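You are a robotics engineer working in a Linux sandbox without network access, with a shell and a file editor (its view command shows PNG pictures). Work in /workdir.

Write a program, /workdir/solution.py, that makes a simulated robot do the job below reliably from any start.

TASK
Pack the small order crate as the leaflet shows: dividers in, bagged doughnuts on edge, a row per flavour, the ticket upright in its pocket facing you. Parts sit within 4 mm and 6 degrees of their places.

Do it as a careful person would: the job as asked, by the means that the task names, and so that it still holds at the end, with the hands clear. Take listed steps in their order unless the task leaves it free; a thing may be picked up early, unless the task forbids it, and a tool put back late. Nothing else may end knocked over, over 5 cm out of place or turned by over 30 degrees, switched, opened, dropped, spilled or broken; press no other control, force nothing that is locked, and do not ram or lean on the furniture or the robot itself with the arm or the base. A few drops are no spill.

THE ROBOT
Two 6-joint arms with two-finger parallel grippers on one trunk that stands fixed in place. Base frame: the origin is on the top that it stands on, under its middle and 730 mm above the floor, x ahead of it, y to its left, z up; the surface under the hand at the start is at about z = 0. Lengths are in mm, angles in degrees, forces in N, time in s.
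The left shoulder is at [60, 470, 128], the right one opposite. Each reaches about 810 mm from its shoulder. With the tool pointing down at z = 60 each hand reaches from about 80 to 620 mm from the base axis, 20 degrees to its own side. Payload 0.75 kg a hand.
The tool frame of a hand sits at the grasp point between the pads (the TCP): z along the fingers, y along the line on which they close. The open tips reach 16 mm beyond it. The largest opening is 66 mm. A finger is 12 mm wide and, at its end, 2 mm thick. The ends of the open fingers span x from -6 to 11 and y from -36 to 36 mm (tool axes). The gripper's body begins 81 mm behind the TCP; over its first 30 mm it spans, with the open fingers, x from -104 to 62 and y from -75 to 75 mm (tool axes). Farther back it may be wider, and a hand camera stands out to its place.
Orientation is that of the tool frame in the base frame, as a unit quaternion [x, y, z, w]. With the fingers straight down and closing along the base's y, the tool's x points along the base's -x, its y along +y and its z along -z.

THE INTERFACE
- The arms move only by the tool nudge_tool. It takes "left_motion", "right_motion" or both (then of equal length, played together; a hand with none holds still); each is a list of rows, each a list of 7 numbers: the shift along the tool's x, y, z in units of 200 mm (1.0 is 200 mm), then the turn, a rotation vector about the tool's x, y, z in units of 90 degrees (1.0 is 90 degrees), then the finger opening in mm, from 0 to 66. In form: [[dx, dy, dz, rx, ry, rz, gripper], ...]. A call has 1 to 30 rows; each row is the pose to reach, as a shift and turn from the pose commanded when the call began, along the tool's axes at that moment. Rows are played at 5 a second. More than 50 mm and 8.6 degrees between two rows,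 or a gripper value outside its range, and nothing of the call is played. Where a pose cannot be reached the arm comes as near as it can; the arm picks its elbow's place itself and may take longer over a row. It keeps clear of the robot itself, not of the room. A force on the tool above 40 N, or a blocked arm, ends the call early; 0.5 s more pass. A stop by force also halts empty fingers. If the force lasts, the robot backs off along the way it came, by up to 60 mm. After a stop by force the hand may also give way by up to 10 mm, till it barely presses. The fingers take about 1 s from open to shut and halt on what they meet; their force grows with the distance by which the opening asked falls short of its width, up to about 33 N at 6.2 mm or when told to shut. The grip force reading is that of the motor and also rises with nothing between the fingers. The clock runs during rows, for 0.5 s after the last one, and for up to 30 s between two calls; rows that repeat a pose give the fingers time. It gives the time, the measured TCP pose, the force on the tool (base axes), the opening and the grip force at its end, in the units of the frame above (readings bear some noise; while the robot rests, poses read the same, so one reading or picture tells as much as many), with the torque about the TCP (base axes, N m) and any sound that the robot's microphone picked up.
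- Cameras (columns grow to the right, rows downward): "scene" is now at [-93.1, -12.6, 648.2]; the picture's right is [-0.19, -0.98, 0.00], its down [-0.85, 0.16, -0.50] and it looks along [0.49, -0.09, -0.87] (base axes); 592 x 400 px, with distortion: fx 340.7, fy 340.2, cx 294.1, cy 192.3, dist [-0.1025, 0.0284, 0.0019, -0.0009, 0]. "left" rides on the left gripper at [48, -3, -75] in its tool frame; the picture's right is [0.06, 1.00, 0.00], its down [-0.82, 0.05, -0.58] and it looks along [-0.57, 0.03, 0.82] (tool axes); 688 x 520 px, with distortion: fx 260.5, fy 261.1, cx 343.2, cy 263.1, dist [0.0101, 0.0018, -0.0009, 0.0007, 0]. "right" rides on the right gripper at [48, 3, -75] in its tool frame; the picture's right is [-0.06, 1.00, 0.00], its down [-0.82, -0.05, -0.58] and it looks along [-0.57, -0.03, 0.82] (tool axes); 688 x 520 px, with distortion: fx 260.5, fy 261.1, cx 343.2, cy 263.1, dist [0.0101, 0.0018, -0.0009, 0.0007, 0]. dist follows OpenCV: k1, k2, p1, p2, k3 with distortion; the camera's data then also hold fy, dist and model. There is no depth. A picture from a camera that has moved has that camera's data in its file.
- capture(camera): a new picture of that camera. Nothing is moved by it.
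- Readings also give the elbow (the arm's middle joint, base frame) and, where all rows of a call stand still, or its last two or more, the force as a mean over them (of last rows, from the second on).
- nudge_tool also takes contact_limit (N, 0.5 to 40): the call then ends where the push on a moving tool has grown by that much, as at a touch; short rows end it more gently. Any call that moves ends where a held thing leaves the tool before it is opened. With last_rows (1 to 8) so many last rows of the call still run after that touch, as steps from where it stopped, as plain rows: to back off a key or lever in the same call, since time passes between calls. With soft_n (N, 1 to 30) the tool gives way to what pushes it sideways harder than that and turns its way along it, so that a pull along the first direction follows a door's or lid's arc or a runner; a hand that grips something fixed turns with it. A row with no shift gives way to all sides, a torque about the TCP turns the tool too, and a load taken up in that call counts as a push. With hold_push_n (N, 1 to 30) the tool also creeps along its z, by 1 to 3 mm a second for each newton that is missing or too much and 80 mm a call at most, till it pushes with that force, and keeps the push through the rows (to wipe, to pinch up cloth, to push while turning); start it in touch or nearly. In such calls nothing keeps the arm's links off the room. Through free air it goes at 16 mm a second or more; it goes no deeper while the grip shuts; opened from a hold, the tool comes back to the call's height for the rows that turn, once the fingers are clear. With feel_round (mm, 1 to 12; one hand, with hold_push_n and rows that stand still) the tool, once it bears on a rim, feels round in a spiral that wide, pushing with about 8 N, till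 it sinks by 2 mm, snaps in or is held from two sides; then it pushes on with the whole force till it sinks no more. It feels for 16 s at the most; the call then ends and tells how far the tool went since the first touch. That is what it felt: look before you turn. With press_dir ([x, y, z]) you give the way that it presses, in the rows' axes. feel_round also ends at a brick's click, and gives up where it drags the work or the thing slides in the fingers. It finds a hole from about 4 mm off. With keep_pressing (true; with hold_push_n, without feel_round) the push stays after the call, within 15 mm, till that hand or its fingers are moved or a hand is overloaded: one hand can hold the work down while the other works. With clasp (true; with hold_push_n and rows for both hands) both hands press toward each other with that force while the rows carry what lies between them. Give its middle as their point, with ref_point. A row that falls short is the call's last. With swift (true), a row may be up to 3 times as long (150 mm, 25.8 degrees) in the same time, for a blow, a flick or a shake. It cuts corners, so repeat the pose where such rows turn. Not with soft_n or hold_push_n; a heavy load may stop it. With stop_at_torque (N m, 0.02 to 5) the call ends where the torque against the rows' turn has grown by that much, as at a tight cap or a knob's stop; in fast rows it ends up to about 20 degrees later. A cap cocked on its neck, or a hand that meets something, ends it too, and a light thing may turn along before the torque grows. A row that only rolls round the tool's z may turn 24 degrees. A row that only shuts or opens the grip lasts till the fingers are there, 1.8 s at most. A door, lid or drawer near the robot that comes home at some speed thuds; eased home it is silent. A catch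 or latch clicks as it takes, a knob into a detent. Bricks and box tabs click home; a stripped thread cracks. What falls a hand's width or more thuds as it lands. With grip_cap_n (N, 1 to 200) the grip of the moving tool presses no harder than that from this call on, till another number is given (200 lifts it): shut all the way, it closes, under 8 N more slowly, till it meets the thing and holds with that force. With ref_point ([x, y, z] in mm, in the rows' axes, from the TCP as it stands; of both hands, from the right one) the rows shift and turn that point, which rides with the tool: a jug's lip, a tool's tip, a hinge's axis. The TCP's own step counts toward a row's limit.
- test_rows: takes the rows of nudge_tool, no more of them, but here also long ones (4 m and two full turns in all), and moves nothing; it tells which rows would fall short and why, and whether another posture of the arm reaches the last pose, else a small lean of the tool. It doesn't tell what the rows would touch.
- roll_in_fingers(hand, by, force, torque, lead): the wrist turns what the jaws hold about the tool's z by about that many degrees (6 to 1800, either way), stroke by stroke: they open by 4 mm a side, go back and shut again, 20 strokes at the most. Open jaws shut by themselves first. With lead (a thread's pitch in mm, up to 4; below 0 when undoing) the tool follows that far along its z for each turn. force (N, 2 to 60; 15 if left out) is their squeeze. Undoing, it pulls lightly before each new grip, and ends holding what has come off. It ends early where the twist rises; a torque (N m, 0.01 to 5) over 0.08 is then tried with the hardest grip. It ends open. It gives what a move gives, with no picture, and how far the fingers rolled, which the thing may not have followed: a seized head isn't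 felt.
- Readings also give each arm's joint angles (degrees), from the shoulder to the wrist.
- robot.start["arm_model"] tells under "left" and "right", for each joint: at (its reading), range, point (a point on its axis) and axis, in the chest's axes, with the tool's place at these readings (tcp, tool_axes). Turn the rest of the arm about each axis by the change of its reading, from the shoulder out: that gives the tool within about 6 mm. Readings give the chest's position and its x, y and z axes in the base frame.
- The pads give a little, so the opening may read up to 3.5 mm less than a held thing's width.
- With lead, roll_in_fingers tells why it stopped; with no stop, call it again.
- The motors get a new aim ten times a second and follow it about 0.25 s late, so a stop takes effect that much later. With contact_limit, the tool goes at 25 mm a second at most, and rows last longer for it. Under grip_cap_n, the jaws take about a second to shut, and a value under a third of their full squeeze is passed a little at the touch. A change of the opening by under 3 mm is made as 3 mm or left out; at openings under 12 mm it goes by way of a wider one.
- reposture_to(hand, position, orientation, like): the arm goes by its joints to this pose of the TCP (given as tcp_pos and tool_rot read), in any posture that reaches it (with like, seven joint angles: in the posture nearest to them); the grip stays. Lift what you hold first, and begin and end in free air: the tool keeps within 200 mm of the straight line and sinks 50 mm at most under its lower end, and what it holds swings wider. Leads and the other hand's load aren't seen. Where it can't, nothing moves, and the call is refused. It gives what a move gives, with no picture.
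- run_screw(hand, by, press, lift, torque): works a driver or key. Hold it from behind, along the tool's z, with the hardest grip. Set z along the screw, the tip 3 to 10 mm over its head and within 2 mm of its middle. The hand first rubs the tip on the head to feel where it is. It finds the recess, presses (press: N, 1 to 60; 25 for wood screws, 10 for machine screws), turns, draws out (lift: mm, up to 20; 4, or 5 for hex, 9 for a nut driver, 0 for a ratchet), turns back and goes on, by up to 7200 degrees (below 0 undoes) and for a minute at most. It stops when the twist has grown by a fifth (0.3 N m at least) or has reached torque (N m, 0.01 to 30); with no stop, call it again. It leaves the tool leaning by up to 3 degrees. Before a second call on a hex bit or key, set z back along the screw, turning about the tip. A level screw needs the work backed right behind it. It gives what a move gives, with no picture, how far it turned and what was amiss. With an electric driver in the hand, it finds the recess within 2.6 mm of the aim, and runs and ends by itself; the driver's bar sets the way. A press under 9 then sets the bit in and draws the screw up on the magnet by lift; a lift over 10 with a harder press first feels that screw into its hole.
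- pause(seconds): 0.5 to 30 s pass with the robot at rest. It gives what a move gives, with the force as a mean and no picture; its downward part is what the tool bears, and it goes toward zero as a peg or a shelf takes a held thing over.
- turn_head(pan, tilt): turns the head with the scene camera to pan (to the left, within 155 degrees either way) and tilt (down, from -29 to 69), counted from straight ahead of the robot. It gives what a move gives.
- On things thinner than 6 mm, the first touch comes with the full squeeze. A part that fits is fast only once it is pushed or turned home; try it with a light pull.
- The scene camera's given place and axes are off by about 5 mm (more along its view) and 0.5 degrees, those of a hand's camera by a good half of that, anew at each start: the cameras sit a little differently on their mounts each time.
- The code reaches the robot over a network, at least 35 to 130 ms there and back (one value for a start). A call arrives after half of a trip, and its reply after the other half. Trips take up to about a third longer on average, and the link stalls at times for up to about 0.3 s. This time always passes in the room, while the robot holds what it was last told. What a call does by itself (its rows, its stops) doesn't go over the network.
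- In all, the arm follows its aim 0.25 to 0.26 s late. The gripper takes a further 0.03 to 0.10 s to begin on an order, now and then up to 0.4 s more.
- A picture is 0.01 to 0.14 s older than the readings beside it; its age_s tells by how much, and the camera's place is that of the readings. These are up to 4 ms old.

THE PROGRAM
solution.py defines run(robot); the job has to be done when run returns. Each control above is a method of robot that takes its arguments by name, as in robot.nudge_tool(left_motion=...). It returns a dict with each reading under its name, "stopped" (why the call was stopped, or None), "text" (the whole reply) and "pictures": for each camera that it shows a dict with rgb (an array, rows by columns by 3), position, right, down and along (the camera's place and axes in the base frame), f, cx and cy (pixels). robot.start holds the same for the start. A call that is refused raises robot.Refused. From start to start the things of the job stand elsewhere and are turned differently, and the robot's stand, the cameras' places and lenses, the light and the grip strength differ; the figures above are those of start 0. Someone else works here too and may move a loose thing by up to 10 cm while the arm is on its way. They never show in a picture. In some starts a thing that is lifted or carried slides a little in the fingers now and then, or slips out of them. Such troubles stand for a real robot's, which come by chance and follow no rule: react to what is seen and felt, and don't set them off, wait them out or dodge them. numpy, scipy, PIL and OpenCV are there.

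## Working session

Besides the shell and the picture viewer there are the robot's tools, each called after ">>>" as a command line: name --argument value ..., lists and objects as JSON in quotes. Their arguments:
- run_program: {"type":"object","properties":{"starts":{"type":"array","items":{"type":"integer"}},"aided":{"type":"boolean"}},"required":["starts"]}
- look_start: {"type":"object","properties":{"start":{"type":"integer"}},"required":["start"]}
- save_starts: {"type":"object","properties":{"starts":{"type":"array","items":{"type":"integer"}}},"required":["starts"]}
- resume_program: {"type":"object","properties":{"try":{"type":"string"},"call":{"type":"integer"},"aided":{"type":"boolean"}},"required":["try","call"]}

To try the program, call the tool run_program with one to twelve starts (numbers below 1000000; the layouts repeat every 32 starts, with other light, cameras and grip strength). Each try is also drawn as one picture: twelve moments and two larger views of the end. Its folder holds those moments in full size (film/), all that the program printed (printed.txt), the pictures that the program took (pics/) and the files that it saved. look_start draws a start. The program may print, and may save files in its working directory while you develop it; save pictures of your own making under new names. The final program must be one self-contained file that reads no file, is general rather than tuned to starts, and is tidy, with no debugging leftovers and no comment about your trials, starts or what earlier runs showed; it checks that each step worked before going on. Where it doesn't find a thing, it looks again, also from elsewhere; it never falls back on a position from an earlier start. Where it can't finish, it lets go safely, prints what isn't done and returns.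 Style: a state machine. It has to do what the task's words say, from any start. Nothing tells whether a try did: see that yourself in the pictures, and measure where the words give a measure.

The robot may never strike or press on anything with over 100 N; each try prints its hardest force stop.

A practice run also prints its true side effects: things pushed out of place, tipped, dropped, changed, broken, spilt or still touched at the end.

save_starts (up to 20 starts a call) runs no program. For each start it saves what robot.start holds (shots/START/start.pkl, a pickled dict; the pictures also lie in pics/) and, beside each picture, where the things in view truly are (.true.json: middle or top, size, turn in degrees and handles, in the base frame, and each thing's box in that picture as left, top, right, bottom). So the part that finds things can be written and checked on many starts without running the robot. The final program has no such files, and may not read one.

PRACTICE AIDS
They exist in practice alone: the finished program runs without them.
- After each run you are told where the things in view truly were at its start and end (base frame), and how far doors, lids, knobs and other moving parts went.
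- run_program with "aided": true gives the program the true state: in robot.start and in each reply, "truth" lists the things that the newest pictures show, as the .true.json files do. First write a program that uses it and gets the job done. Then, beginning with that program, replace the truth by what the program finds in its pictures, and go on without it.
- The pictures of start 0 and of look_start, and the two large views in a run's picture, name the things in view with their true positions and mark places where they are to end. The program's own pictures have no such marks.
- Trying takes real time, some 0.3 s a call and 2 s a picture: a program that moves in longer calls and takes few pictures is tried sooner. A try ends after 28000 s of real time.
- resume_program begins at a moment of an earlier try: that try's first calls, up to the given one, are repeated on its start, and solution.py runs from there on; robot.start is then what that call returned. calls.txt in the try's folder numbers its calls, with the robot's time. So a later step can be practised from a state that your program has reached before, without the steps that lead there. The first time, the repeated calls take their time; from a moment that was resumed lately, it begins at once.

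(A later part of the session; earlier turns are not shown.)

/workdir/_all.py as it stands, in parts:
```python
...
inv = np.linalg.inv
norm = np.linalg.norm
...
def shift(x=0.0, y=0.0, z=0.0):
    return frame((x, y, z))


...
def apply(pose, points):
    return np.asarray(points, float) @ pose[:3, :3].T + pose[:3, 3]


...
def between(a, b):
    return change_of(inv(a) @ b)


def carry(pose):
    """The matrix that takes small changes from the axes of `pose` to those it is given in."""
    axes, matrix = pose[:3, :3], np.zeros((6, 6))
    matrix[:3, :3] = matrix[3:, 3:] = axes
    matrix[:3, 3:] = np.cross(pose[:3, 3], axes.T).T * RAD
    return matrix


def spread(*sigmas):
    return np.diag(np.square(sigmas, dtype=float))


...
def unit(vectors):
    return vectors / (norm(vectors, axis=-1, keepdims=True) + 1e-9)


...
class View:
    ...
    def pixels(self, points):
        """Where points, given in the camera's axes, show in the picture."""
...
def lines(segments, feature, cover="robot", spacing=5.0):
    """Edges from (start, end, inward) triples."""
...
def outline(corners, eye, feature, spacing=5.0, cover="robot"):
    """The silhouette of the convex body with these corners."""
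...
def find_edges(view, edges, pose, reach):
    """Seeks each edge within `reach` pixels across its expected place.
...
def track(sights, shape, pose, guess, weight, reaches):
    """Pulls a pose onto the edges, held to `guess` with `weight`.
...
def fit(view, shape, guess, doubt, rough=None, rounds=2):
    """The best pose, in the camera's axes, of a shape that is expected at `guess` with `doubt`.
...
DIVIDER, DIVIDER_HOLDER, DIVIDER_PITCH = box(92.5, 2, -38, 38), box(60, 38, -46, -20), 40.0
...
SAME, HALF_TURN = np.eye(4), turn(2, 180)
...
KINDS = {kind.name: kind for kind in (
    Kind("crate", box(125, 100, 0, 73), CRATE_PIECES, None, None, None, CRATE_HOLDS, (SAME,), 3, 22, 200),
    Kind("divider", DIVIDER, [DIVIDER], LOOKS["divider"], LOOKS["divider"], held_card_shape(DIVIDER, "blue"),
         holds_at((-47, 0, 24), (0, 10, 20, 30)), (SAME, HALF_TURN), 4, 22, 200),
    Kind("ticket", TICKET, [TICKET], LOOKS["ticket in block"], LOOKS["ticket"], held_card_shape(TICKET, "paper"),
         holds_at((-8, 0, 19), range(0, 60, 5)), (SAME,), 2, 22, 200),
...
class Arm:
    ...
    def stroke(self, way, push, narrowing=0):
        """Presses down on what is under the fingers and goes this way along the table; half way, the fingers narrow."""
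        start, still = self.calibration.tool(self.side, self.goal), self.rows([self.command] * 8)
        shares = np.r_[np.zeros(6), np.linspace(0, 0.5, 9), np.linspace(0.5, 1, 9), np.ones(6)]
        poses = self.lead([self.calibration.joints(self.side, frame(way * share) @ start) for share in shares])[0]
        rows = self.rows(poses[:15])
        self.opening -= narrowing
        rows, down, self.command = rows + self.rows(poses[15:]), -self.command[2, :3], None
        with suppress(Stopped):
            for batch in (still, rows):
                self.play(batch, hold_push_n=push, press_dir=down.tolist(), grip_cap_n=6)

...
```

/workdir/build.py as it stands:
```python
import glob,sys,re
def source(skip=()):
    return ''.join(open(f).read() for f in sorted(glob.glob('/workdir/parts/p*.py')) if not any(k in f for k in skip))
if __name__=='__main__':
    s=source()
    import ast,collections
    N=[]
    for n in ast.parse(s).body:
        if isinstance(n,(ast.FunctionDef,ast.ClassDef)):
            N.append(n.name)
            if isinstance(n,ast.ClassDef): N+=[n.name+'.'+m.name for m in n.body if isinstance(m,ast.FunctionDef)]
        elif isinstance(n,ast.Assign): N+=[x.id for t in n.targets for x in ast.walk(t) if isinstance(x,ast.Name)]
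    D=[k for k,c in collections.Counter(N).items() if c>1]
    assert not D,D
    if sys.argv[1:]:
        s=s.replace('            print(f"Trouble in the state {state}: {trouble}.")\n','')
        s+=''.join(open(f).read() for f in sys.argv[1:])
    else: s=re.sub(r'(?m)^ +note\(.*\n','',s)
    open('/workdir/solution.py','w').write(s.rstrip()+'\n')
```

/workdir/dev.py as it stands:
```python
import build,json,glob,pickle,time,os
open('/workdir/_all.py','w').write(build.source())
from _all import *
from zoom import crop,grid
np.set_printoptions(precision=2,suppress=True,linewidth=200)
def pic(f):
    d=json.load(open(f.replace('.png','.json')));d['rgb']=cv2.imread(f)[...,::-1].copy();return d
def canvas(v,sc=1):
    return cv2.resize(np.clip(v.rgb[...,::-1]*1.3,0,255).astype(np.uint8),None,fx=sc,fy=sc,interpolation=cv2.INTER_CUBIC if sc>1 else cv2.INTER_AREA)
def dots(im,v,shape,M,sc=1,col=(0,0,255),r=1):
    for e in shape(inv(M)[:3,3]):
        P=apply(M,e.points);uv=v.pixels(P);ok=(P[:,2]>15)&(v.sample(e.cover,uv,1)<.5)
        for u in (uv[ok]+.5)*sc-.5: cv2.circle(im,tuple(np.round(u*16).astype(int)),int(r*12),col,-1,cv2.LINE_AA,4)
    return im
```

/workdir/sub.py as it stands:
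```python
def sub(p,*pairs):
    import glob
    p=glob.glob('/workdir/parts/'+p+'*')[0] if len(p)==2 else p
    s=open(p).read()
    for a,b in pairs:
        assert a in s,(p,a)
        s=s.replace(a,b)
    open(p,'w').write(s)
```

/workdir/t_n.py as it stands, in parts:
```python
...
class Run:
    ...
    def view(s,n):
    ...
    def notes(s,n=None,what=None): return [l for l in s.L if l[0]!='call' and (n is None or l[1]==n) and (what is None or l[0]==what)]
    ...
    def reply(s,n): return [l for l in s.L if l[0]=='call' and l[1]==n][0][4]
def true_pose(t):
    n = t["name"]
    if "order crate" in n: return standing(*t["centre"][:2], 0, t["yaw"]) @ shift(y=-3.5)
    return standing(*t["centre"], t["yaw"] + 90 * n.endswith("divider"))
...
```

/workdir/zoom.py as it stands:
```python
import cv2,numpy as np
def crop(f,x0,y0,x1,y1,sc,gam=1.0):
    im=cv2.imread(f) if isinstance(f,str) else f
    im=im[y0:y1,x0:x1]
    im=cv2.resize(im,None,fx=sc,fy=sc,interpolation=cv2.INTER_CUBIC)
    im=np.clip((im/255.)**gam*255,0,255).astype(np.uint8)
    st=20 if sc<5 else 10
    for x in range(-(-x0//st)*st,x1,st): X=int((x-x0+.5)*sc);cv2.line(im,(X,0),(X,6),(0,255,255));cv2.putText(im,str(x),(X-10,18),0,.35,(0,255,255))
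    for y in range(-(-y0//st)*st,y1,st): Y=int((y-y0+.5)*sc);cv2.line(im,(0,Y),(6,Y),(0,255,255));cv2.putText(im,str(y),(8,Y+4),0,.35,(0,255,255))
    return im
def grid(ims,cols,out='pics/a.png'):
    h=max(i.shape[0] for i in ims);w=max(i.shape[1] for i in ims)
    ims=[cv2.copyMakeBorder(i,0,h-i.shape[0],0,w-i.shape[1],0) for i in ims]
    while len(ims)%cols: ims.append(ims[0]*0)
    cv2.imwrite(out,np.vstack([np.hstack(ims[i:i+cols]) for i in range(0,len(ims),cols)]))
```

View /workdir/pics/a.png

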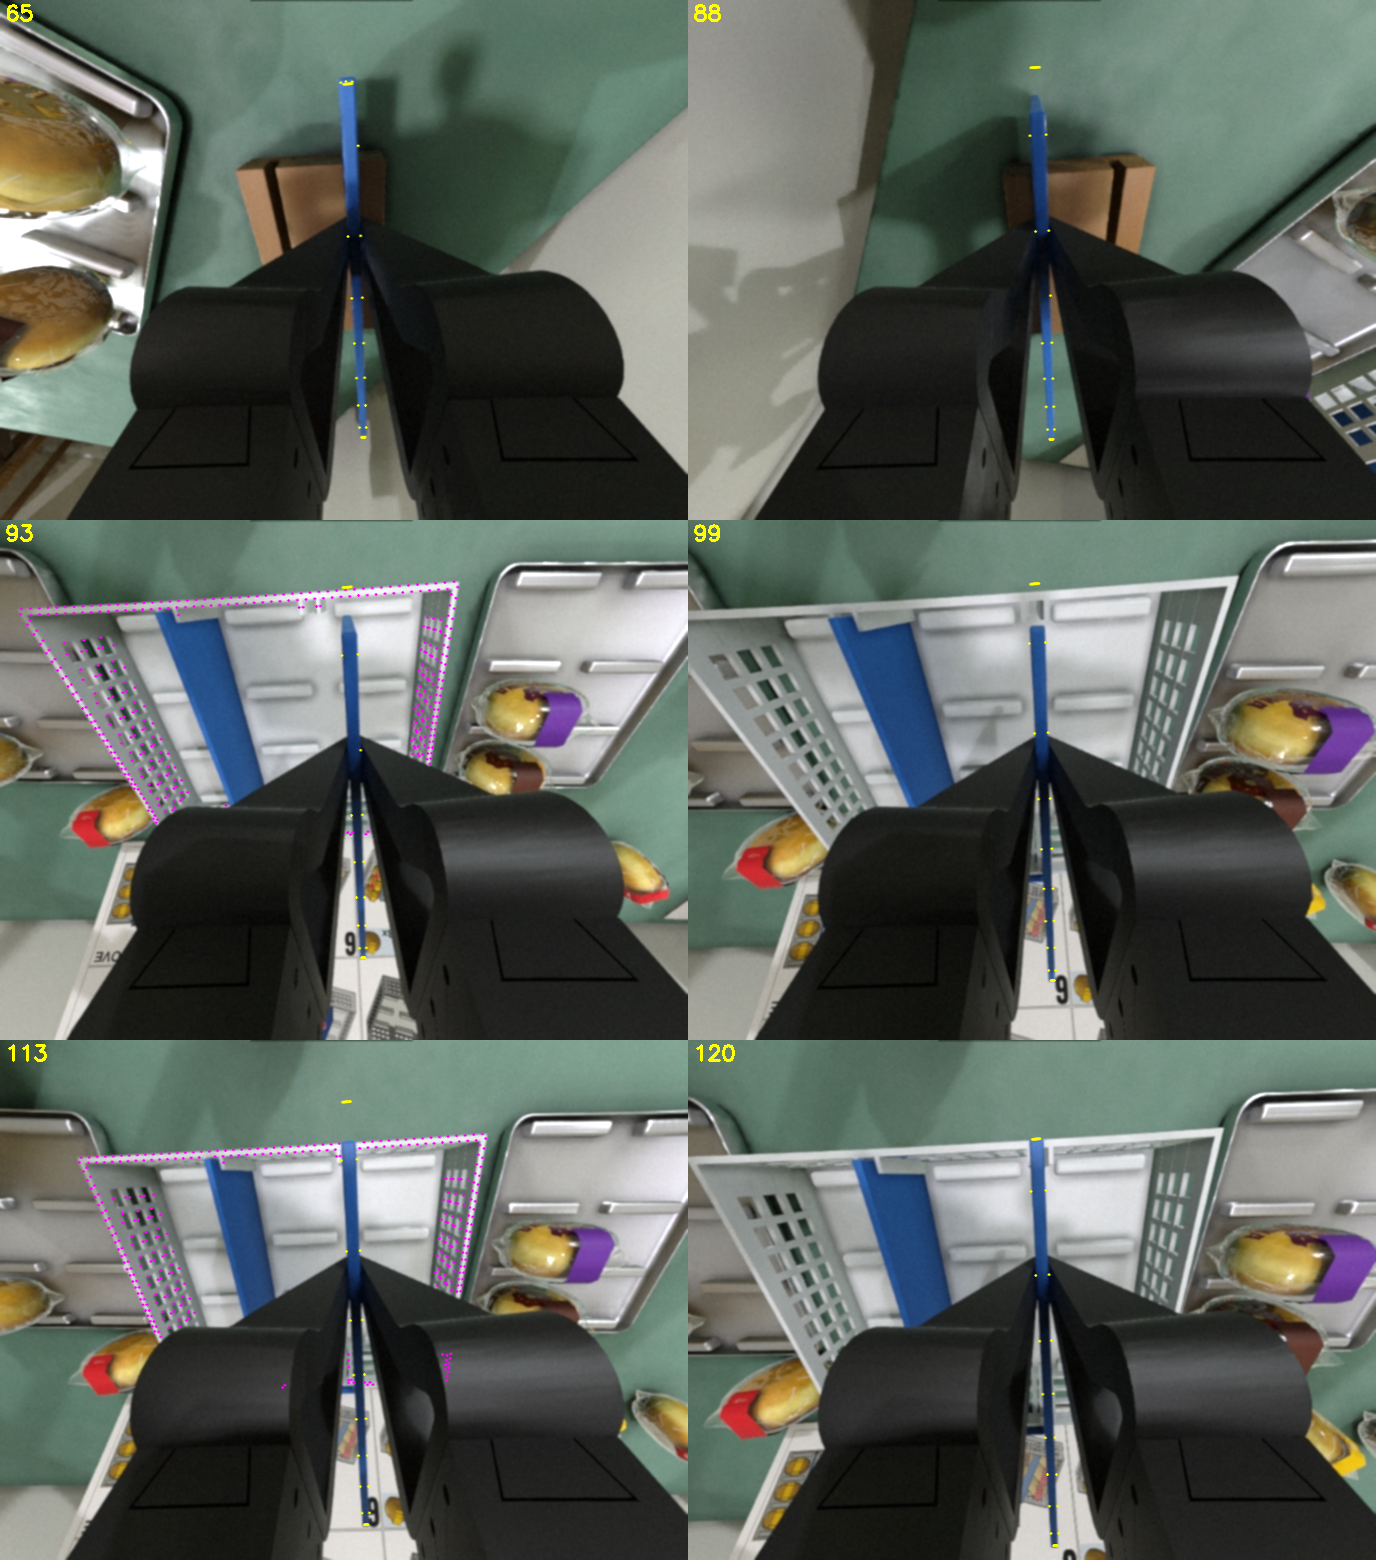

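```bash
cd /workdir && export OMP_NUM_THREADS=1 && sed -n 1,188p parts/p3_vision.py; grep -n "def outline" -A22 parts/p4*.py; grep -n "def corners" -A22 parts/p4*.py
```

```text
# ---------------------------------------------------------------------------- pictures

TABLE_TINT = np.array([-0.205, -0.095])   # log(red / green), log(blue / green) against grey
TABLE_GREEN = 105.0


class Balance:
    """One camera's colour cast and brightness, learnt from the table and the grey things."""
    BIN, REACH = 0.0125, 0.8

    def __init__(self):
        self.counts = self.greens = 0

    def correct(self, rgb):
        pixels = cv2.blur(rgb.astype(np.float32), (4, 4))[::4, ::4].reshape(-1, 3)
        pixels = pixels[(pixels.max(1) > 45) & (pixels.max(1) < 245)]
        tint = np.log((pixels[:, [0, 2]] + 8) / (pixels[:, 1:2] + 8))
        bins = dict(bins=round(2 * self.REACH / self.BIN), range=[(-self.REACH, self.REACH)] * 2)
        self.counts = self.counts + np.histogram2d(*tint.T, **bins)[0]
        self.greens = self.greens + np.histogram2d(*tint.T, weights=pixels[:, 1], **bins)[0]
        counts = cv2.GaussianBlur(self.counts, (0, 0), 1.5) + 1e-6
        offset = np.round(TABLE_TINT / self.BIN).astype(int)
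        both = np.sqrt(counts) * np.sqrt(np.roll(counts, -offset, (0, 1)))
        peak = np.array(np.unravel_index(both.argmax(), both.shape))
        table = tuple(peak + offset)
        green = cv2.GaussianBlur(self.greens, (0, 0), 1.5)[table] / counts[table]
        red, blue = np.exp(-((peak + 0.5) * self.BIN - self.REACH))
        gains = np.array([red, 1, blue]) * TABLE_GREEN / np.clip(green, 50, 160)
        return (rgb * gains).astype(np.float32)


class View:
    """A picture with its camera, and maps that tell how much each pixel looks like a material."""

    def __init__(self, camera, picture, balance):
        self.camera = camera
        axes = np.array([picture["right"], picture["down"], picture["along"]], float).T
        self.stated = frame(picture["position"], Rotation.from_matrix(axes).as_matrix())
        self.pose, self.doubt = self.stated, spread(0, 0, 0, 0, 0, 0)
        self.focal = np.array([picture["f"], picture.get("fy", picture["f"])], float)
        self.centre = np.array([picture["cx"], picture["cy"]], float)
        self.dist = np.array(picture.get("dist", [0] * 5), float)
        self.rgb = cv2.GaussianBlur(balance.correct(picture["rgb"]), (0, 0), 0.7)
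        self.size = np.array(self.rgb.shape[1::-1])
        self.maps = {}

    def pixels(self, points):
        """Where points, given in the camera's axes, show in the picture."""
        depth = np.maximum(points[..., 2], 1)
        x, y = points[..., 0] / depth, points[..., 1] / depth
        k1, k2, p1, p2, k3 = self.dist
        r = np.minimum(x * x + y * y, 4)
        radial = 1 + r * (k1 + r * (k2 + r * k3))
        return np.stack([x * radial + 2 * p1 * x * y + p2 * (r + 2 * x * x),
                         y * radial + p1 * (r + 2 * y * y) + 2 * p2 * x * y], -1) * self.focal + self.centre

    def project(self, points):
        return self.pixels(apply(inv(self.pose), points))

    def ground(self, pixels, height):
        """The points at that height which show at these pixels."""
        matrix = np.array([[self.focal[0], 0, self.centre[0]], [0, self.focal[1], self.centre[1]], [0, 0, 1]])
        flat = cv2.undistortPoints(np.asarray(pixels, float).reshape(-1, 1, 2), matrix, self.dist)[:, 0]
        rays = np.c_[flat, np.ones(len(flat))] @ self.pose[:3, :3].T
        return self.pose[:3, 3] + rays * ((height - self.pose[2, 3]) / np.minimum(rays[:, 2:], -1e-3))

    def sample(self, name, pixels, outside=0.0):
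        flat = np.asarray(pixels, np.float32).reshape(-1, 2)
        flat = np.r_[flat, np.zeros((-len(flat) % 256 + 256, 2), np.float32)].reshape(-1, 256, 2)
        values = cv2.remap(self[name], flat, None, cv2.INTER_LINEAR, borderValue=outside)
        return values.ravel()[:np.size(pixels) // 2].reshape(np.shape(pixels)[:-1])

    @cached_property
    def tints(self):
        red, green, blue = np.moveaxis(np.log(self.rgb + 8), 2, 0)
        return red - green, blue - green, self.rgb.max(2)

    def __getitem__(self, name):
        if name not in self.maps:
            self.maps[name] = np.asarray(MAPS[name](self, *self.tints), np.float32)
        return self.maps[name]


def grown(mask, pixels):
    disc = cv2.getStructuringElement(cv2.MORPH_ELLIPSE, (2 * abs(pixels) + 1,) * 2)
    return (cv2.dilate if pixels > 0 else cv2.erode)(np.asarray(mask, np.uint8), disc)


# Each map is made from the view, log(red / green), log(blue / green) and the brightest channel.
MAPS = {
    "light": lambda v, r, b, top: np.log(v.rgb.mean(2) + 15) * 4,
    "bright": lambda v, r, b, top: top / 60,
    "nothing": lambda v, r, b, top: 0 * top,
    "table": lambda v, r, b, top: ramp(r, -0.05, -0.16) * ramp(b, 0.12, 0.0) * ramp(top, 25, 40),
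    "not table": lambda v, r, b, top: 1 - v["table"],
    "blue": lambda v, r, b, top: ramp(b - r, 0.3, 0.8) * ramp(r, 0, -0.15),
    "warm": lambda v, r, b, top: ramp(r - b, 0.1, 0.7) * ramp(top, 25, 40),
    "bun": lambda v, r, b, top: ramp(b, -0.15, -0.45) * ramp(r, -0.05, 0.05) * ramp(r, 0.42, 0.28) * ramp(top, 45, 70),
    "strawberry": lambda v, r, b, top: ramp(r, 0.5, 1.0) * ramp(b, 0.45, 0.25),
    "chocolate": lambda v, r, b, top: (ramp(r + b / 2, 0.03, 0.22) * ramp(r, 0.8, 0.6) * ramp(b, 0.2, 0.05)
                                       * ramp(top, 135, 105) * ramp(top, 18, 30)),
    "pineapple": lambda v, r, b, top: ramp(b, -0.75, -1.5) * ramp(r, 0.45, 0.3),
    "blueberry": lambda v, r, b, top: ramp(b, 0.2, 0.55) * ramp(r, 0, 0.25),
    "dough": lambda v, r, b, top: v["bun"] * (1 - v["pineapple"]),
    "wood": lambda v, r, b, top: ramp(r, 0.1, 0.28) * ramp(r, 0.8, 0.65) * ramp(b, -0.1, -0.28) * ramp(b, -1.0, -0.8),
    "paper": lambda v, r, b, top: np.log(v.rgb.min(2) + 15) * 3,
    "coloured": lambda v, r, b, top: ramp(np.hypot(r, b), 0.3, 0.5),
    "robot": lambda v, r, b, top: grown(grown((top < 48) & (np.hypot(r, b) < 0.25), -3), 6),
    "hand": lambda v, r, b, top: v["robot"],
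    "not crate": lambda v, r, b, top: np.maximum(v["hand"], grown(v["coloured"] > 0.5, 2)),
}

# ---------------------------------------------------------------------------- fitting shapes to pictures

# Points on edges of a shape, the edges' directions, the directions in which `feature` is higher
# (zero: either way) and the map that tells where they may be hidden.
Edges = namedtuple("Edges", "points along inward feature cover")
Fit = namedtuple("Fit", "pose doubt score share")


def lines(segments, feature, cover="robot", spacing=5.0):
    """Edges from (start, end, inward) triples."""
    start, end, inward = np.moveaxis(np.asarray(segments, float).reshape(-1, 3, 3), 1, 0)
    counts = np.maximum(1, np.round(norm(end - start, axis=1) / spacing)).astype(int)
    which = np.repeat(np.arange(len(counts)), counts)
    share = (np.arange(len(which)) - (np.cumsum(counts) - counts)[which] + 0.5) / counts[which]
    return Edges(start[which] + share[:, None] * (end - start)[which], unit(end - start)[which], inward[which], feature, cover)


def outline(corners, eye, feature, spacing=5.0, cover="robot"):
    """The silhouette of the convex body with these corners."""
    middle = corners.mean(0)
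    ahead = unit(middle - eye)
    right = unit(np.cross(ahead, [0.3, 0.9, 0.1]))
    sight = (corners - eye) @ np.array([right, np.cross(ahead, right), ahead]).T
    hull = cv2.convexHull((1000 * sight[:, :2] / np.maximum(sight[:, 2:], 1)).astype(np.float32), returnPoints=False)
    start = corners[hull[:, 0]]
    end = np.roll(start, 1, 0)
    shortening = np.maximum(norm(np.cross(unit(end - start), unit(start + end - 2 * eye)), axis=1), 0.01)
    return lines(np.stack([start, end, unit(middle - (start + end) / 2)], 1), feature, cover, spacing / shortening)


def only(edges, keep):
    return Edges(*(part[keep] for part in edges[:3]), *edges[3:])


def placed(shape, pose):
    """A shape in the axes in which its pose is given."""
    axes = pose[:3, :3].T
    return lambda eye: [Edges(apply(pose, edges.points), edges.along @ axes, edges.inward @ axes, *edges[3:])
                        for edges in shape(apply(inv(pose), eye))]


def find_edges(view, edges, pose, reach):
    """Seeks each edge within `reach` pixels across its expected place.

    Gives, for the points in sight, the offsets found, the edges' strengths (0 to 1), how the
    expected places depend on the pose, and those points' edges.
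    """
    points = apply(pose, edges.points)
    at = view.pixels(points)
    seen = (points[:, 2] > 15) & (view.sample(edges.cover, at, 1) < 0.5) & (abs(at - view.size / 2) < view.size / 2 - 4).all(1)
    edges, points, at = only(edges, seen), points[seen], at[seen]
    across = unit(view.pixels(points + edges.along @ pose[:3, :3].T) - at)[:, ::-1] * [-1, 1]
    side = np.sign(((view.pixels(points + edges.inward @ pose[:3, :3].T) - at) * across).sum(1))[:, None]
    steps = np.arange(-reach - 1, reach + 1.1, 0.5)
    comb = at[:, None] + steps[:, None] * across[:, None]
    profile, hidden = view.sample(edges.feature, comb), view.sample(edges.cover, comb, 1) > 0
    slope = profile[:, 4:] - profile[:, :-4]
    slope = np.where(side == 0, abs(slope), slope * side) * ~(hidden[:, 4:] | hidden[:, :-4])
    steps = steps[2:-2]
    best = (np.minimum(slope, 0.7) + 0.1 * slope - 0.25 * abs(steps) / reach).argmax(1).clip(1, len(steps) - 2)
    before, peak, after = (slope[np.arange(len(best)), best + k] for k in (-1, 0, 1))
    offset = steps[best] + 0.5 * np.clip(0.5 * (before - after) / np.minimum(before - 2 * peak + after, -1e-6), -1, 1)
    gain = across * view.focal / points[:, 2:]
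    pull = np.c_[gain, -(gain * points[:, :2]).sum(1) / points[:, 2]] @ pose[:3, :3]
    return offset, ramp(peak, 0.1, 0.4), np.c_[pull, np.cross(edges.points, pull) * RAD], edges


def tailored(view, shape, pose):
    """The edges of a shape that show clearly at this pose (in the camera's axes), moved to where they show."""
    clear = []
    for edges in shape(inv(pose)[:3, 3]):
        offset, strength, slopes, edges = find_edges(view, edges, pose, 8)
        way = slopes[:, :3] / norm(slopes[:, :3], axis=1, keepdims=True) ** 2
        clear.append(only(edges._replace(points=edges.points + offset[:, None] * way), strength > 0.6))
    return lambda eye: clear

114:def corners(body, eye, feature, count):
115-    """A box's edges along y, for an eye that is near and looks along its x: all that then fix its x and z."""
116-    middle, across = body.mean(0), Y * body[:, 1].max() / 2
117-    rims, creases = [], []
118-    for corner in body[body[:, 1] > 0] * (1, 0, 1) if 3 * abs(eye[1]) < norm(eye) < 320 else []:
119-        facing = (unit(eye - corner) * np.sign(corner - middle) > 0.05).sum()
120-        rims += [(corner - across, corner + across, unit(middle - corner))] * int(facing == 1)
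121-        creases += [(corner - across, corner + across, 0 * Z)] * int(facing == 2)
122-    return [lines(group, name, "nothing", 2 * across[1] / count) for group, name in ((rims, feature), (creases, "light"))]
123-
124-
125-def divider_shape(eye):
126-    side = Y * np.sign(eye[1])
127-    crease = [(2 * side + (-90, 0, 38), 2 * side + (90, 0, 38), -side)] if abs(eye[1]) > 8 else []
128-    return [outline(DIVIDER, eye, "blue", 3), lines(crease, "light"), *corners(DIVIDER, eye, "blue", 8)]
129-
130-
131-def divider_pair_shape(eye):
132-    return [edges for side in (-1, 1) for edges in placed(divider_shape, shift(y=side * DIVIDER_PITCH / 2))(eye)]
133-
134-
135-def divided(crate, dividers):
136-    """A shape of the crate with the tops of dividers at these poses, which show even when it is full."""
```

```bash
cd /workdir && export OMP_NUM_THREADS=1 && cat > t_h.py <<'EOF'
from t_n import *
R=Run(sys.argv[1]);ims=[]
for n in map(int,sys.argv[2:]):
    v=R.view(n);l=R.notes(n,'held')[0];guess=l[6];kind=KINDS[l[7]];sh=kind.held_shape
    im=cv2.resize(np.clip(v.rgb[40:200,300:400],0,255).astype(np.uint8),None,fx=4,fy=4,interpolation=cv2.INTER_CUBIC)
    f=cv2.resize((np.clip(v['blue'][40:200,300:400],0,1)*255).astype(np.uint8),None,fx=4,fy=4);ims+= [im,np.dstack([f]*3)]
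    print(n)
    for dx in range(-12,13,2):
        P=guess@shift(x=dx); f=track([(v,np.eye(4))],sh,P,P,inv(spread(.7,.2,.7,.3,.4,.3)),(3,2,2))
        E=[find_edges(v,e,f.pose,2) for e in sh(inv(f.pose)[:3,3])]
        print(dx,'score %.1f share %.2f'%(f.score,f.share),[(len(e[1]),round(float(e[1].sum()),1)) for e in E], v.pixels(apply(f.pose,E[1][3].points))[::10,1].round())
cv2.imwrite('pics/a.png',np.hstack(ims)[...,::-1])
EOF
python t_h.py 049_start140 88 93 65
```

```text
88
-12 score 0.0 share 0.25 [(18, 12.0), (20, 0.0)] [  8. 433.]
-10 score -0.0 share 0.25 [(15, 11.2), (20, 0.0)] [ 22. 434.]
-8 score 0.3 share 0.26 [(15, 13.3), (20, 8.0)] [ 36. 436.]
-6 score 1.7 share 0.30 [(13, 11.8), (20, 10.0)] [ 49. 437.]
-4 score 11.5 share 0.59 [(14, 11.8), (20, 10.0)] [ 61. 439.]
-2 score 11.5 share 0.58 [(15, 12.4), (20, 10.0)] [ 72. 439.]
0 score 0.7 share 0.27 [(17, 12.3), (20, 9.8)] [ 84. 441.]
2 score 6.6 share 0.42 [(18, 12.0), (20, 7.1)] [ 96. 443.]
4 score 2.9 share 0.35 [(18, 13.5), (10, 0.0)] [444.]
6 score 5.0 share 0.43 [(18, 15.0), (10, 0.0)] [445.]
8 score 2.0 share 0.30 [(18, 13.8), (20, 0.0)] [102. 447.]
10 score -0.0 share 0.25 [(17, 11.8), (20, 0.0)] [107. 448.]
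12 score -1.5 share 0.21 [(15, 11.8), (20, 0.0)] [112. 449.]
93
-12 score -5.0 share 0.06 [(17, 12.2), (10, 0.0)] [430.]
-10 score -5.7 share 0.04 [(17, 12.0), (10, 0.0)] [432.]
-8 score -8.3 share 0.03 [(17, 12.4), (20, 0.0)] [ 16. 433.]
-6 score -7.9 share 0.03 [(16, 13.4), (20, 9.9)] [ 30. 435.]
-4 score 2.9 share 0.34 [(15, 13.0), (20, 10.0)] [ 43. 437.]
-2 score 3.6 share 0.36 [(14, 13.0), (20, 10.0)] [ 55. 437.]
0 score -7.3 share 0.04 [(15, 13.0), (20, 10.0)] [ 67. 439.]
2 score -7.9 share 0.03 [(16, 12.0), (20, 0.1)] [ 79. 440.]
4 score -7.9 share 0.04 [(18, 12.3), (20, 0.0)] [ 90. 442.]
6 score -5.2 share 0.06 [(18, 13.0), (10, 0.0)] [443.]
8 score -5.4 share 0.06 [(18, 15.0), (10, 0.0)] [444.]
10 score -7.1 share 0.06 [(18, 14.3), (20, 0.0)] [100. 446.]
12 score -7.4 share 0.05 [(17, 12.0), (20, 0.0)] [105. 447.]
65
-12 score -1.4 share 0.21 [(18, 11.3), (20, 0.0)] [445. 111.]
-10 score -1.3 share 0.21 [(18, 12.5), (20, 0.0)] [444. 106.]
-8 score -0.9 share 0.23 [(18, 13.0), (20, 0.0)] [442. 101.]
-6 score 2.6 share 0.34 [(18, 13.1), (10, 0.0)] [441.]
-4 score 2.1 share 0.32 [(18, 12.9), (10, 0.0)] [440.]
-2 score -0.2 share 0.25 [(17, 12.0), (20, 0.0)] [438.  94.]
0 score -1.0 share 0.22 [(17, 13.2), (20, 9.6)] [437.  83.]
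2 score 8.3 share 0.49 [(16, 13.3), (20, 10.0)] [434.  72.]
4 score 10.9 share 0.58 [(13, 12.0), (20, 10.0)] [434.  61.]
6 score 8.9 share 0.53 [(13, 12.0), (20, 10.0)] [434.  49.]
8 score 2.3 share 0.31 [(18, 14.5), (20, 6.6)] [431.  37.]
10 score 2.8 share 0.32 [(18, 14.0), (20, 0.0)] [430.  24.]
12 score 2.2 share 0.31 [(18, 14.0), (20, 0.0)] [428.  10.]
```

View /workdir/pics/a.png

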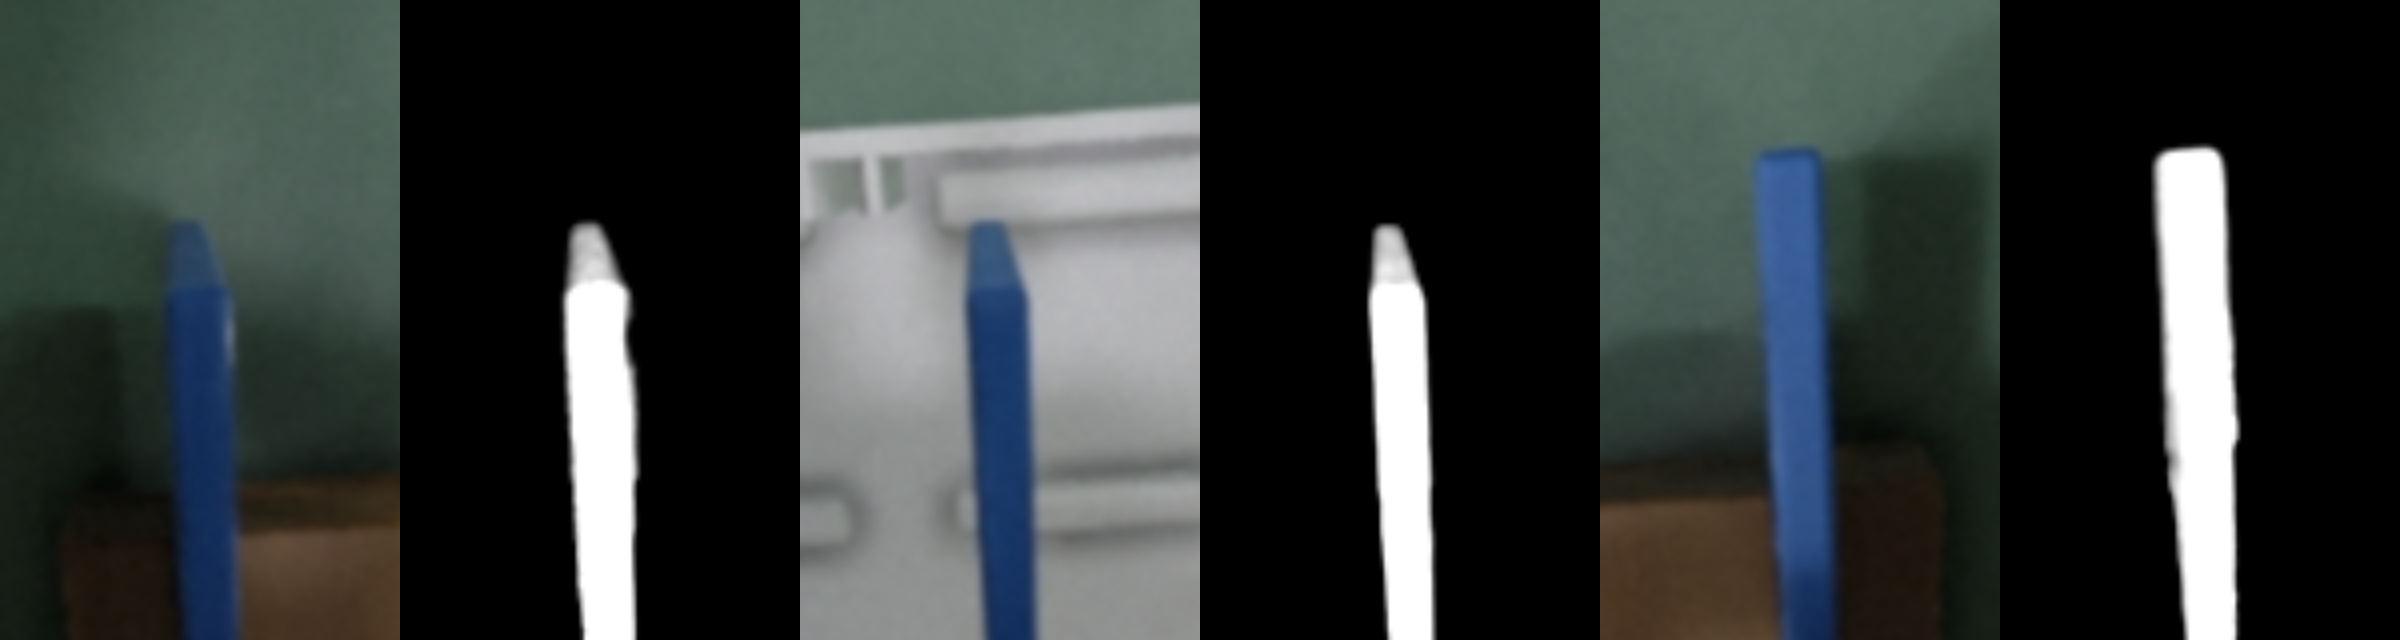

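```bash
cd /workdir && export OMP_NUM_THREADS=1 && cat dev.py | head -30; python - <<'EOF'
from sub import sub
sub('p4',("facing = (unit(eye - corner) * np.sign(corner - middle) > 0.05).sum()","facing = ((eye - corner) * (corner - middle) > 0).sum()"))
EOF
cat > t_hc.py <<'EOF'
from t_n import *
import dev, multiprocessing as mp
def old_corners(body, eye, feature, count):
    middle, across = body.mean(0), Y * body[:, 1].max() / 2
    rims, creases = [], []
    for corner in body[body[:, 1] > 0] * (1, 0, 1) if 3 * abs(eye[1]) < norm(eye) < 320 else []:
        facing = (unit(eye - corner) * np.sign(corner - middle) > 0.05).sum()
        rims += [(corner - across, corner + across, unit(middle - corner))] * int(facing == 1)
        creases += [(corner - across, corner + across, 0 * Z)] * int(facing == 2)
    return [lines(group, name, "nothing", 2 * across[1] / count) for group, name in ((rims, feature), (creases, "light"))]
def one(d):
    out=[]
    try: R=Run(d[5:])
    except Exception: return out
    last=-99
    for l in R.notes(what='held'):
        if l[7]!='divider' or l[1] not in R.files: continue
        first=l[1]-last>14; last=l[1]
        if not first: continue
        v=R.view(l[1]);guess=l[6];res=[]
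        for c in (old_corners,corners):
            sh=lambda eye:[outline(DIVIDER,eye,'blue',16),c(DIVIDER,eye,'blue',10)[0]]
            f=fit(v,sh,guess,spread(6,.2,.7,.3,.4,.3),rounds=3);res.append((between(guess,f.pose)[0],f.score,f.share))
        out.append((d[5:],l[1],*res[0],*res[1]))
    return out
if __name__=='__main__':
    with mp.Pool(2) as p: rows=sum(p.map(one,sorted(glob.glob('runs/04[3-9]*'))),[])
    A=np.array([r[2:] for r in rows]);print(len(A),'share old',np.sort(A[:,2])[:8].round(2).tolist(),'new',np.sort(A[:,5])[:8].round(2).tolist())
    print('dx new',np.sort(A[:,3]).round(1).tolist())
    for r in rows:
        if abs(r[2]-r[5])>0.8 or abs(r[3]-r[6])>2: print(r[:2],np.round(r[2:],2).tolist())
EOF
python t_hc.py
```

```text
import build,json,glob,pickle,time,os
open('/workdir/_all.py','w').write(build.source())
from _all import *
from zoom import crop,grid
np.set_printoptions(precision=2,suppress=True,linewidth=200)
def pic(f):
    d=json.load(open(f.replace('.png','.json')));d['rgb']=cv2.imread(f)[...,::-1].copy();return d
def canvas(v,sc=1):
    return cv2.resize(np.clip(v.rgb[...,::-1]*1.3,0,255).astype(np.uint8),None,fx=sc,fy=sc,interpolation=cv2.INTER_CUBIC if sc>1 else cv2.INTER_AREA)
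def dots(im,v,shape,M,sc=1,col=(0,0,255),r=1):
    for e in shape(inv(M)[:3,3]):
        P=apply(M,e.points);uv=v.pixels(P);ok=(P[:,2]>15)&(v.sample(e.cover,uv,1)<.5)
        for u in (uv[ok]+.5)*sc-.5: cv2.circle(im,tuple(np.round(u*16).astype(int)),int(r*12),col,-1,cv2.LINE_AA,4)
    return im
89 share old [0.4, 0.41, 0.43, 0.44, 0.44, 0.45, 0.45, 0.46] new [0.4, 0.41, 0.43, 0.44, 0.44, 0.45, 0.46, 0.46]
dx new [-4.7, -4.6, -4.5, -4.5, -3.8, -3.4, -3.4, -3.4, -3.3, -3.1, -3.0, -2.9, -2.6, -2.6, -2.1, -1.6, -1.6, -1.5, -1.4, -0.9, -0.6, -0.5, -0.5, -0.5, -0.4, -0.4, -0.3, -0.3, -0.3, -0.3, -0.3, -0.2, -0.1, -0.1, -0.1, -0.1, -0.1, -0.1, -0.1, -0.1, -0.1, -0.1, -0.1, -0.0, 0.0, 0.0, 0.0, 0.0, 0.0, 0.1, 0.1, 0.2, 0.2, 0.2, 0.2, 0.2, 0.2, 0.3, 0.3, 0.3, 0.3, 0.3, 0.3, 0.4, 0.4, 0.4, 0.4, 0.4, 0.5, 0.5, 0.5, 0.6, 0.6, 0.7, 1.3, 2.0, 2.6, 3.0, 3.1, 3.6, 3.7, 3.7, 4.0, 4.0, 4.2, 4.6, 4.8, 5.4, 7.1]
('044_start104', 35) [-4.38, 8.51, 0.48, 0.47, 8.77, 0.46]
('044_start104', 61) [-2.35, 8.11, 0.45, 4.0, 8.44, 0.46]
('048_start25', 36) [-0.18, 20.84, 0.76, 0.37, 23.06, 0.81]
('048_start25', 66) [-0.27, 20.95, 0.73, 0.08, 23.82, 0.79]
('049_start140', 88) [-3.18, 11.83, 0.6, 5.36, 12.03, 0.58]
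```

```bash
cd /workdir && export OMP_NUM_THREADS=1 && cat > t_hc2.py <<'EOF'
from t_n import *
import multiprocessing as mp
KIND=sys.argv[1]
PLAYS=eval(sys.argv[2])
def one(d):
    out=[]
    try: R=Run(d[5:])
    except Exception: return out
    H=[l for l in R.notes(what='held') if l[7]==KIND and l[1] in R.files]
    for a,b in zip(H,H[1:]):
        if R.notes(a[1],'crate') or not R.notes(b[1],'crate') or not 3<b[1]-a[1]<9: continue
        pre=[l for l in R.L if l[0]=='call' and a[1]-1==l[1] and l[3].get('grip_cap_n')]
        T=R.reply(b[1]).get('truth')
        if not pre or not T: continue
        C=[true_pose(t) for t in T if 'order crate' in t['name']];D=[true_pose(t) for t in T if t['name'].endswith(KIND)]
        if not C or not D: continue
        cr=R.notes(b[1],'crate')[-1][5][0];D=max(D,key=lambda p:p[2,3])
        true=min((cr@s@inv(C[0])@D@h for s in (SAME,HALF_TURN) for h in (SAME,HALF_TURN)),key=lambda P:norm(between(P,a[6])))
        v=R.view(a[1]);guess=a[6];kind=KINDS[KIND];res=[]
        pinch=shift(*({'divider':(-47,0,24),'ticket':(-8,0,19)}[KIND]))
        if apply(guess@pinch,[0,0,0])[2]>apply(guess@HALF_TURN@pinch,[0,0,0])[2] and KIND=='divider' and norm((guess@pinch)[:3,3])>norm((guess@HALF_TURN@pinch)[:3,3]): pinch=HALF_TURN@pinch
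        if KIND=='divider': pinch=min((shift(-47,0,24),shift(47,0,24)),key=lambda p:abs(norm((guess@p)[:3,3])-98))
        sg=-np.sign(pinch[0,3])
        res.append([sg*between(true,guess)[0],between(true,guess)[2],0,0,0])
        for al,dn,sw in PLAYS:
            doubt=carry(pinch)@spread(al,.2,dn,.3,sw,.3)@carry(pinch).T
            f=fit(v,kind.held_shape,guess,doubt,rounds=3);e=between(true,f.pose);res.append([sg*e[0],e[2],sg*between(guess,f.pose)[4],f.score,f.share])
        out.append((d[5:],a[1],res))
    return out
if __name__=='__main__':
    with mp.Pool(2) as p: rows=sum(p.map(one,sorted(glob.glob('runs/0[34]*'))),[])
    A=np.array([r[2] for r in rows]);print(len(A))
    for k,name in enumerate(['guess']+list(PLAYS)):
        x=A[:,k,0];print(name,'x mean %.1f sd %.1f'%(x.mean(),x.std()),'>2.5:',(abs(x)>2.5).sum(),'>3.5:',(abs(x)>3.5).sum(),'z %.1f sd %.1f'%(A[:,k,1].mean(),A[:,k,1].std()),'swing %.2f sd %.2f'%(A[:,k,2].mean(),A[:,k,2].std()),'score %.1f'%A[:,k,3].mean(),'share min',np.sort(A[:,k,4])[:4].round(2).tolist())
    pickle.dump(rows,open('/tmp/hc2.pkl','wb'))
EOF
python t_hc2.py divider "[(6,.7,.4),(6,1,.7),(6,1.5,1),(6,1,1.5),(4,1,1)]"
```

```text
111
guess x mean -0.4 sd 5.5 >2.5: 23 >3.5: 14 z 0.1 sd 2.3 swing 0.00 sd 0.00 score 0.0 share min [0.0, 0.0, 0.0, 0.0]
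(6, 0.7, 0.4) x mean -0.3 sd 5.6 >2.5: 27 >3.5: 20 z 0.0 sd 2.3 swing 0.04 sd 0.11 score 14.3 share min [0.03, 0.09, 0.24, 0.41]
(6, 1, 0.7) x mean 0.1 sd 5.4 >2.5: 10 >3.5: 10 z -0.2 sd 2.1 swing 0.16 sd 0.31 score 17.8 share min [0.03, 0.09, 0.24, 0.41]
(6, 1.5, 1) x mean 0.3 sd 5.3 >2.5: 5 >3.5: 5 z -0.3 sd 2.0 swing 0.24 sd 0.40 score 19.4 share min [0.03, 0.09, 0.24, 0.42]
(6, 1, 1.5) x mean 0.5 sd 5.2 >2.5: 2 >3.5: 2 z -0.3 sd 2.0 swing 0.38 sd 0.58 score 19.7 share min [0.03, 0.09, 0.24, 0.44]
(4, 1, 1) x mean 0.2 sd 5.3 >2.5: 7 >3.5: 7 z -0.2 sd 2.1 swing 0.27 sd 0.46 score 18.9 share min [0.03, 0.09, 0.24, 0.42]
```

```bash
cd /workdir && export OMP_NUM_THREADS=1 && sed -i "s/    A=np.array(\[r\[2\] for r in rows\]);print(len(A))/    A=np.array([r[2] for r in rows]);print(len(A));A=A[(abs(A[:,0,:2])<9).all(1)];print(len(A))/" t_hc2.py && python t_hc2.py divider "[(6,1,1.5),(6,.7,2),(6,1,2.5),(4,1,2),(3,.7,1.5),(6,2,2)]"; python t_hc2.py ticket "[(2,2,.4),(2,2,1),(2,1,1.5),(3,2,2),(3,1,.4)]"
```

```text
111
108
guess x mean -1.1 sd 1.7 >2.5: 21 >3.5: 12 z 0.3 sd 1.5 swing 0.00 sd 0.00 score 0.0 share min [0.0, 0.0, 0.0, 0.0]
(6, 1, 1.5) x mean -0.1 sd 0.9 >2.5: 0 >3.5: 0 z -0.1 sd 1.2 swing 0.39 sd 0.58 score 20.4 share min [0.44, 0.48, 0.54, 0.64]
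(6, 0.7, 2) x mean -0.1 sd 0.9 >2.5: 0 >3.5: 0 z -0.1 sd 1.2 swing 0.44 sd 0.64 score 20.5 share min [0.49, 0.55, 0.65, 0.65]
(6, 1, 2.5) x mean -0.1 sd 0.9 >2.5: 0 >3.5: 0 z -0.1 sd 1.2 swing 0.43 sd 0.64 score 20.5 share min [0.49, 0.55, 0.64, 0.65]
(4, 1, 2) x mean -0.3 sd 1.3 >2.5: 3 >3.5: 3 z -0.1 sd 1.2 swing 0.39 sd 0.58 score 20.2 share min [0.42, 0.44, 0.44, 0.48]
(3, 0.7, 1.5) x mean -0.6 sd 1.7 >2.5: 9 >3.5: 9 z -0.0 sd 1.3 swing 0.34 sd 0.55 score 19.5 share min [0.42, 0.44, 0.45, 0.48]
(6, 2, 2) x mean -0.1 sd 0.9 >2.5: 0 >3.5: 0 z -0.2 sd 1.2 swing 0.35 sd 0.52 score 20.6 share min [0.49, 0.64, 0.65, 0.65]
41
41
guess x mean 0.2 sd 1.2 >2.5: 2 >3.5: 0 z -0.2 sd 1.1 swing 0.00 sd 0.00 score 0.0 share min [0.0, 0.0, 0.0, 0.0]
(2, 2, 0.4) x mean 0.3 sd 1.5 >2.5: 4 >3.5: 1 z -0.4 sd 1.0 swing 0.00 sd 0.02 score 17.2 share min [0.51, 0.53, 0.57, 0.58]
(2, 2, 1) x mean 0.3 sd 1.5 >2.5: 4 >3.5: 1 z -0.4 sd 1.0 swing 0.03 sd 0.09 score 17.2 share min [0.51, 0.53, 0.57, 0.58]
(2, 1, 1.5) x mean 0.3 sd 1.4 >2.5: 4 >3.5: 1 z -0.3 sd 1.1 swing 0.12 sd 0.30 score 16.1 share min [0.5, 0.51, 0.53, 0.55]
(3, 2, 2) x mean 0.2 sd 1.7 >2.5: 5 >3.5: 2 z -0.4 sd 0.9 swing 0.12 sd 0.31 score 17.7 share min [0.51, 0.53, 0.59, 0.69]
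(3, 1, 0.4) x mean -0.1 sd 1.7 >2.5: 6 >3.5: 2 z -0.3 sd 1.1 swing 0.01 sd 0.03 score 15.8 share min [0.51, 0.52, 0.53, 0.54]
```

```bash
cd /workdir && cat t_lane.py; grep -n "plan \|DROPPED\|TROUBLE\|examine\|scoop\|grasp [0-9]" runs/048_start2/notes.txt | awk '/DROPPED/{f=7} f>0{print; f--}' | cut -c1-175 | head -40
```

```text
from t_n import *
cal=Calibration({});C0=np.where(GRID[...,0]>560,280,0)*1.0
def best(crate,part,packed,n=2):
    B=[(p,crate) for p in CRATE_PIECES]+[(DIVIDER,crate@p.pose) for p in STEPS[0]]+[(q,crate@p.pose) for p in packed for q in DOUGHNUT_PIECES]
    pl=Planner(cal,Room(C0,B),[]);T=sorted(pl.takings(part,FALLEN_HOLDS),key=lambda p:p.cost)[:n];o=''
    for p in T:
        t=inv(crate)@part.pose@p.hold.tool
        o+=' | %.1f %s %s close(%.1f,%.1f) steep %.0f'%(p.cost,p.side[0],p.hold.state,t[0,1],t[1,1],tilt_of(-t[:3,2]))
    d=pl.dragging(part,T)
    return o+(' DRAG %.1f %s'%(d.cost,(inv(crate)@d.goal)[:2,3].round()) if d.side else '')
if __name__=='__main__':
  for cx,cy in ((205,-78),(350,-60)):
    crate=standing(cx,cy,0,-90)
    for x,y,z,R,name in ((-83,-10,31,turn(2,90)@turn(0,90)@turn(2,39),'tilt39 z across'),(-83,-10,31,turn(2,90)@turn(0,90)@turn(2,-39),'tilt-39 z across'),(0,0,31,turn(2,90)@turn(0,90),'flat z across'),(0,0,24,turn(0,90),'flat z along'),(0,0,24,turn(0,-90),'flat z along-'),(0,50,26,turn(0,80),'flat z along end'),(0,50,26,turn(0,-80),'flat z along- end'),(83,-50,26,turn(0,80),'flat near end'),(83,-50,26,turn(0,-80),'flat near end-')):
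        print(cx,name,best(crate,Part(KINDS['strawberry'],crate@shift(x,y,z)@R),[],1))
62:DROPPED at [-82.6  -8.8 112. ]
63:[102] TROUBLE align: dropped on purpose
77:[118] examine strawberry [328.4  15.1] score 0.36 share 0.48 (array([337.4,  17.5,  37. ]), array([ 5.9, 87.8, 47.5]), 'TRUE [337.  14.  32.] tilt 64 yaw 90.0')
78:[118] plan strawberry [337.4  17.5] left lean 0 False scoop rest 1 cost 7.2 [160.  80.] true-err [ 3.5 -0.4  5.   1.2] tilt 64
82:[130] scoop 65.2
84:[133] scoop 45.4
86:[135] TROUBLE scoop: the left arm was stopped (stopped: stopped in row 5 (left hand): the held thing left the tool; the commanded pose is now the measured one)
126:DROPPED at [-82.2 -19.9 112. ]
127:[241] TROUBLE align: dropped on purpose
140:[258] examine strawberry [304.8  12.6] score 0.31 share 0.43 (array([313.2,  16.1,  35.9]), array([-2.8, 98.7, 16.1]), 'TRUE [311.  12.  32.] tilt 63 yaw 95.0')
141:[258] plan strawberry [313.2  16.1] right lean 0 False scoop rest 1 cost 11.0 [130. -40.] true-err [  3.9  -2.6   3.9 -12.9] tilt 63
143:[262] plan strawberry [311.8  17. ] left lean 0 False scoop rest 1 cost 10.2 [130. -40.] true-err [ 4.9 -1.2  3.9 -6.3] tilt 63
147:[276] scoop 51.0
148:[278] scoop 42.0
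182:DROPPED at [  1.7  23.9 112. ]
183:[382] TROUBLE align: dropped on purpose
194:[398] examine chocolate [331.8 -64.1] score 0.52 share 0.62 (array([325.5, -67.1,  50.9]), array([ -1.1,   1.8, 100. ]), 'TRUE [325. -65.  52.] tilt 0 yaw -171.0')
195:[398] plan chocolate [325.5 -67.1] right lean 0 True grasp rest 1 cost 0.0 the near chocolate doughnut true-err [-0.1  2.2 -1.1 -0.3] tilt 0
198:[409] grasp 40.8
208:[430] plan chocolate [214.3 347.4] left lean 20 True grasp rest 1 cost 0.3 the middle chocolate doughnut true-err [0.3 3.1 0.  2.2] tilt 0
211:[442] grasp 40.8
212:DROPPED at [  2.2   2.6 112. ]
213:[451] TROUBLE align: dropped on purpose
223:[468] examine chocolate [301.9 -77.2] score 0.41 share 0.54 (array([299.9, -72.5,  40.9]), array([  3.9, -15.4,  98.7]), 'TRUE [299. -73.  40.] tilt 0 yaw -70.0')
224:[468] plan chocolate [299.9 -72.5] right lean 0 True grasp rest 1 cost 0.0 the middle chocolate doughnut true-err [ 0.1 -1.1  0.9  1.5] tilt 0
227:[478] grasp 40.6
237:[497] plan chocolate [143.4 176.2] left lean 30 True grasp rest 1 cost 0.7 the far chocolate doughnut true-err [-1.6 -2.3  0.  -5.6] tilt 0
240:[510] grasp 40.8
```

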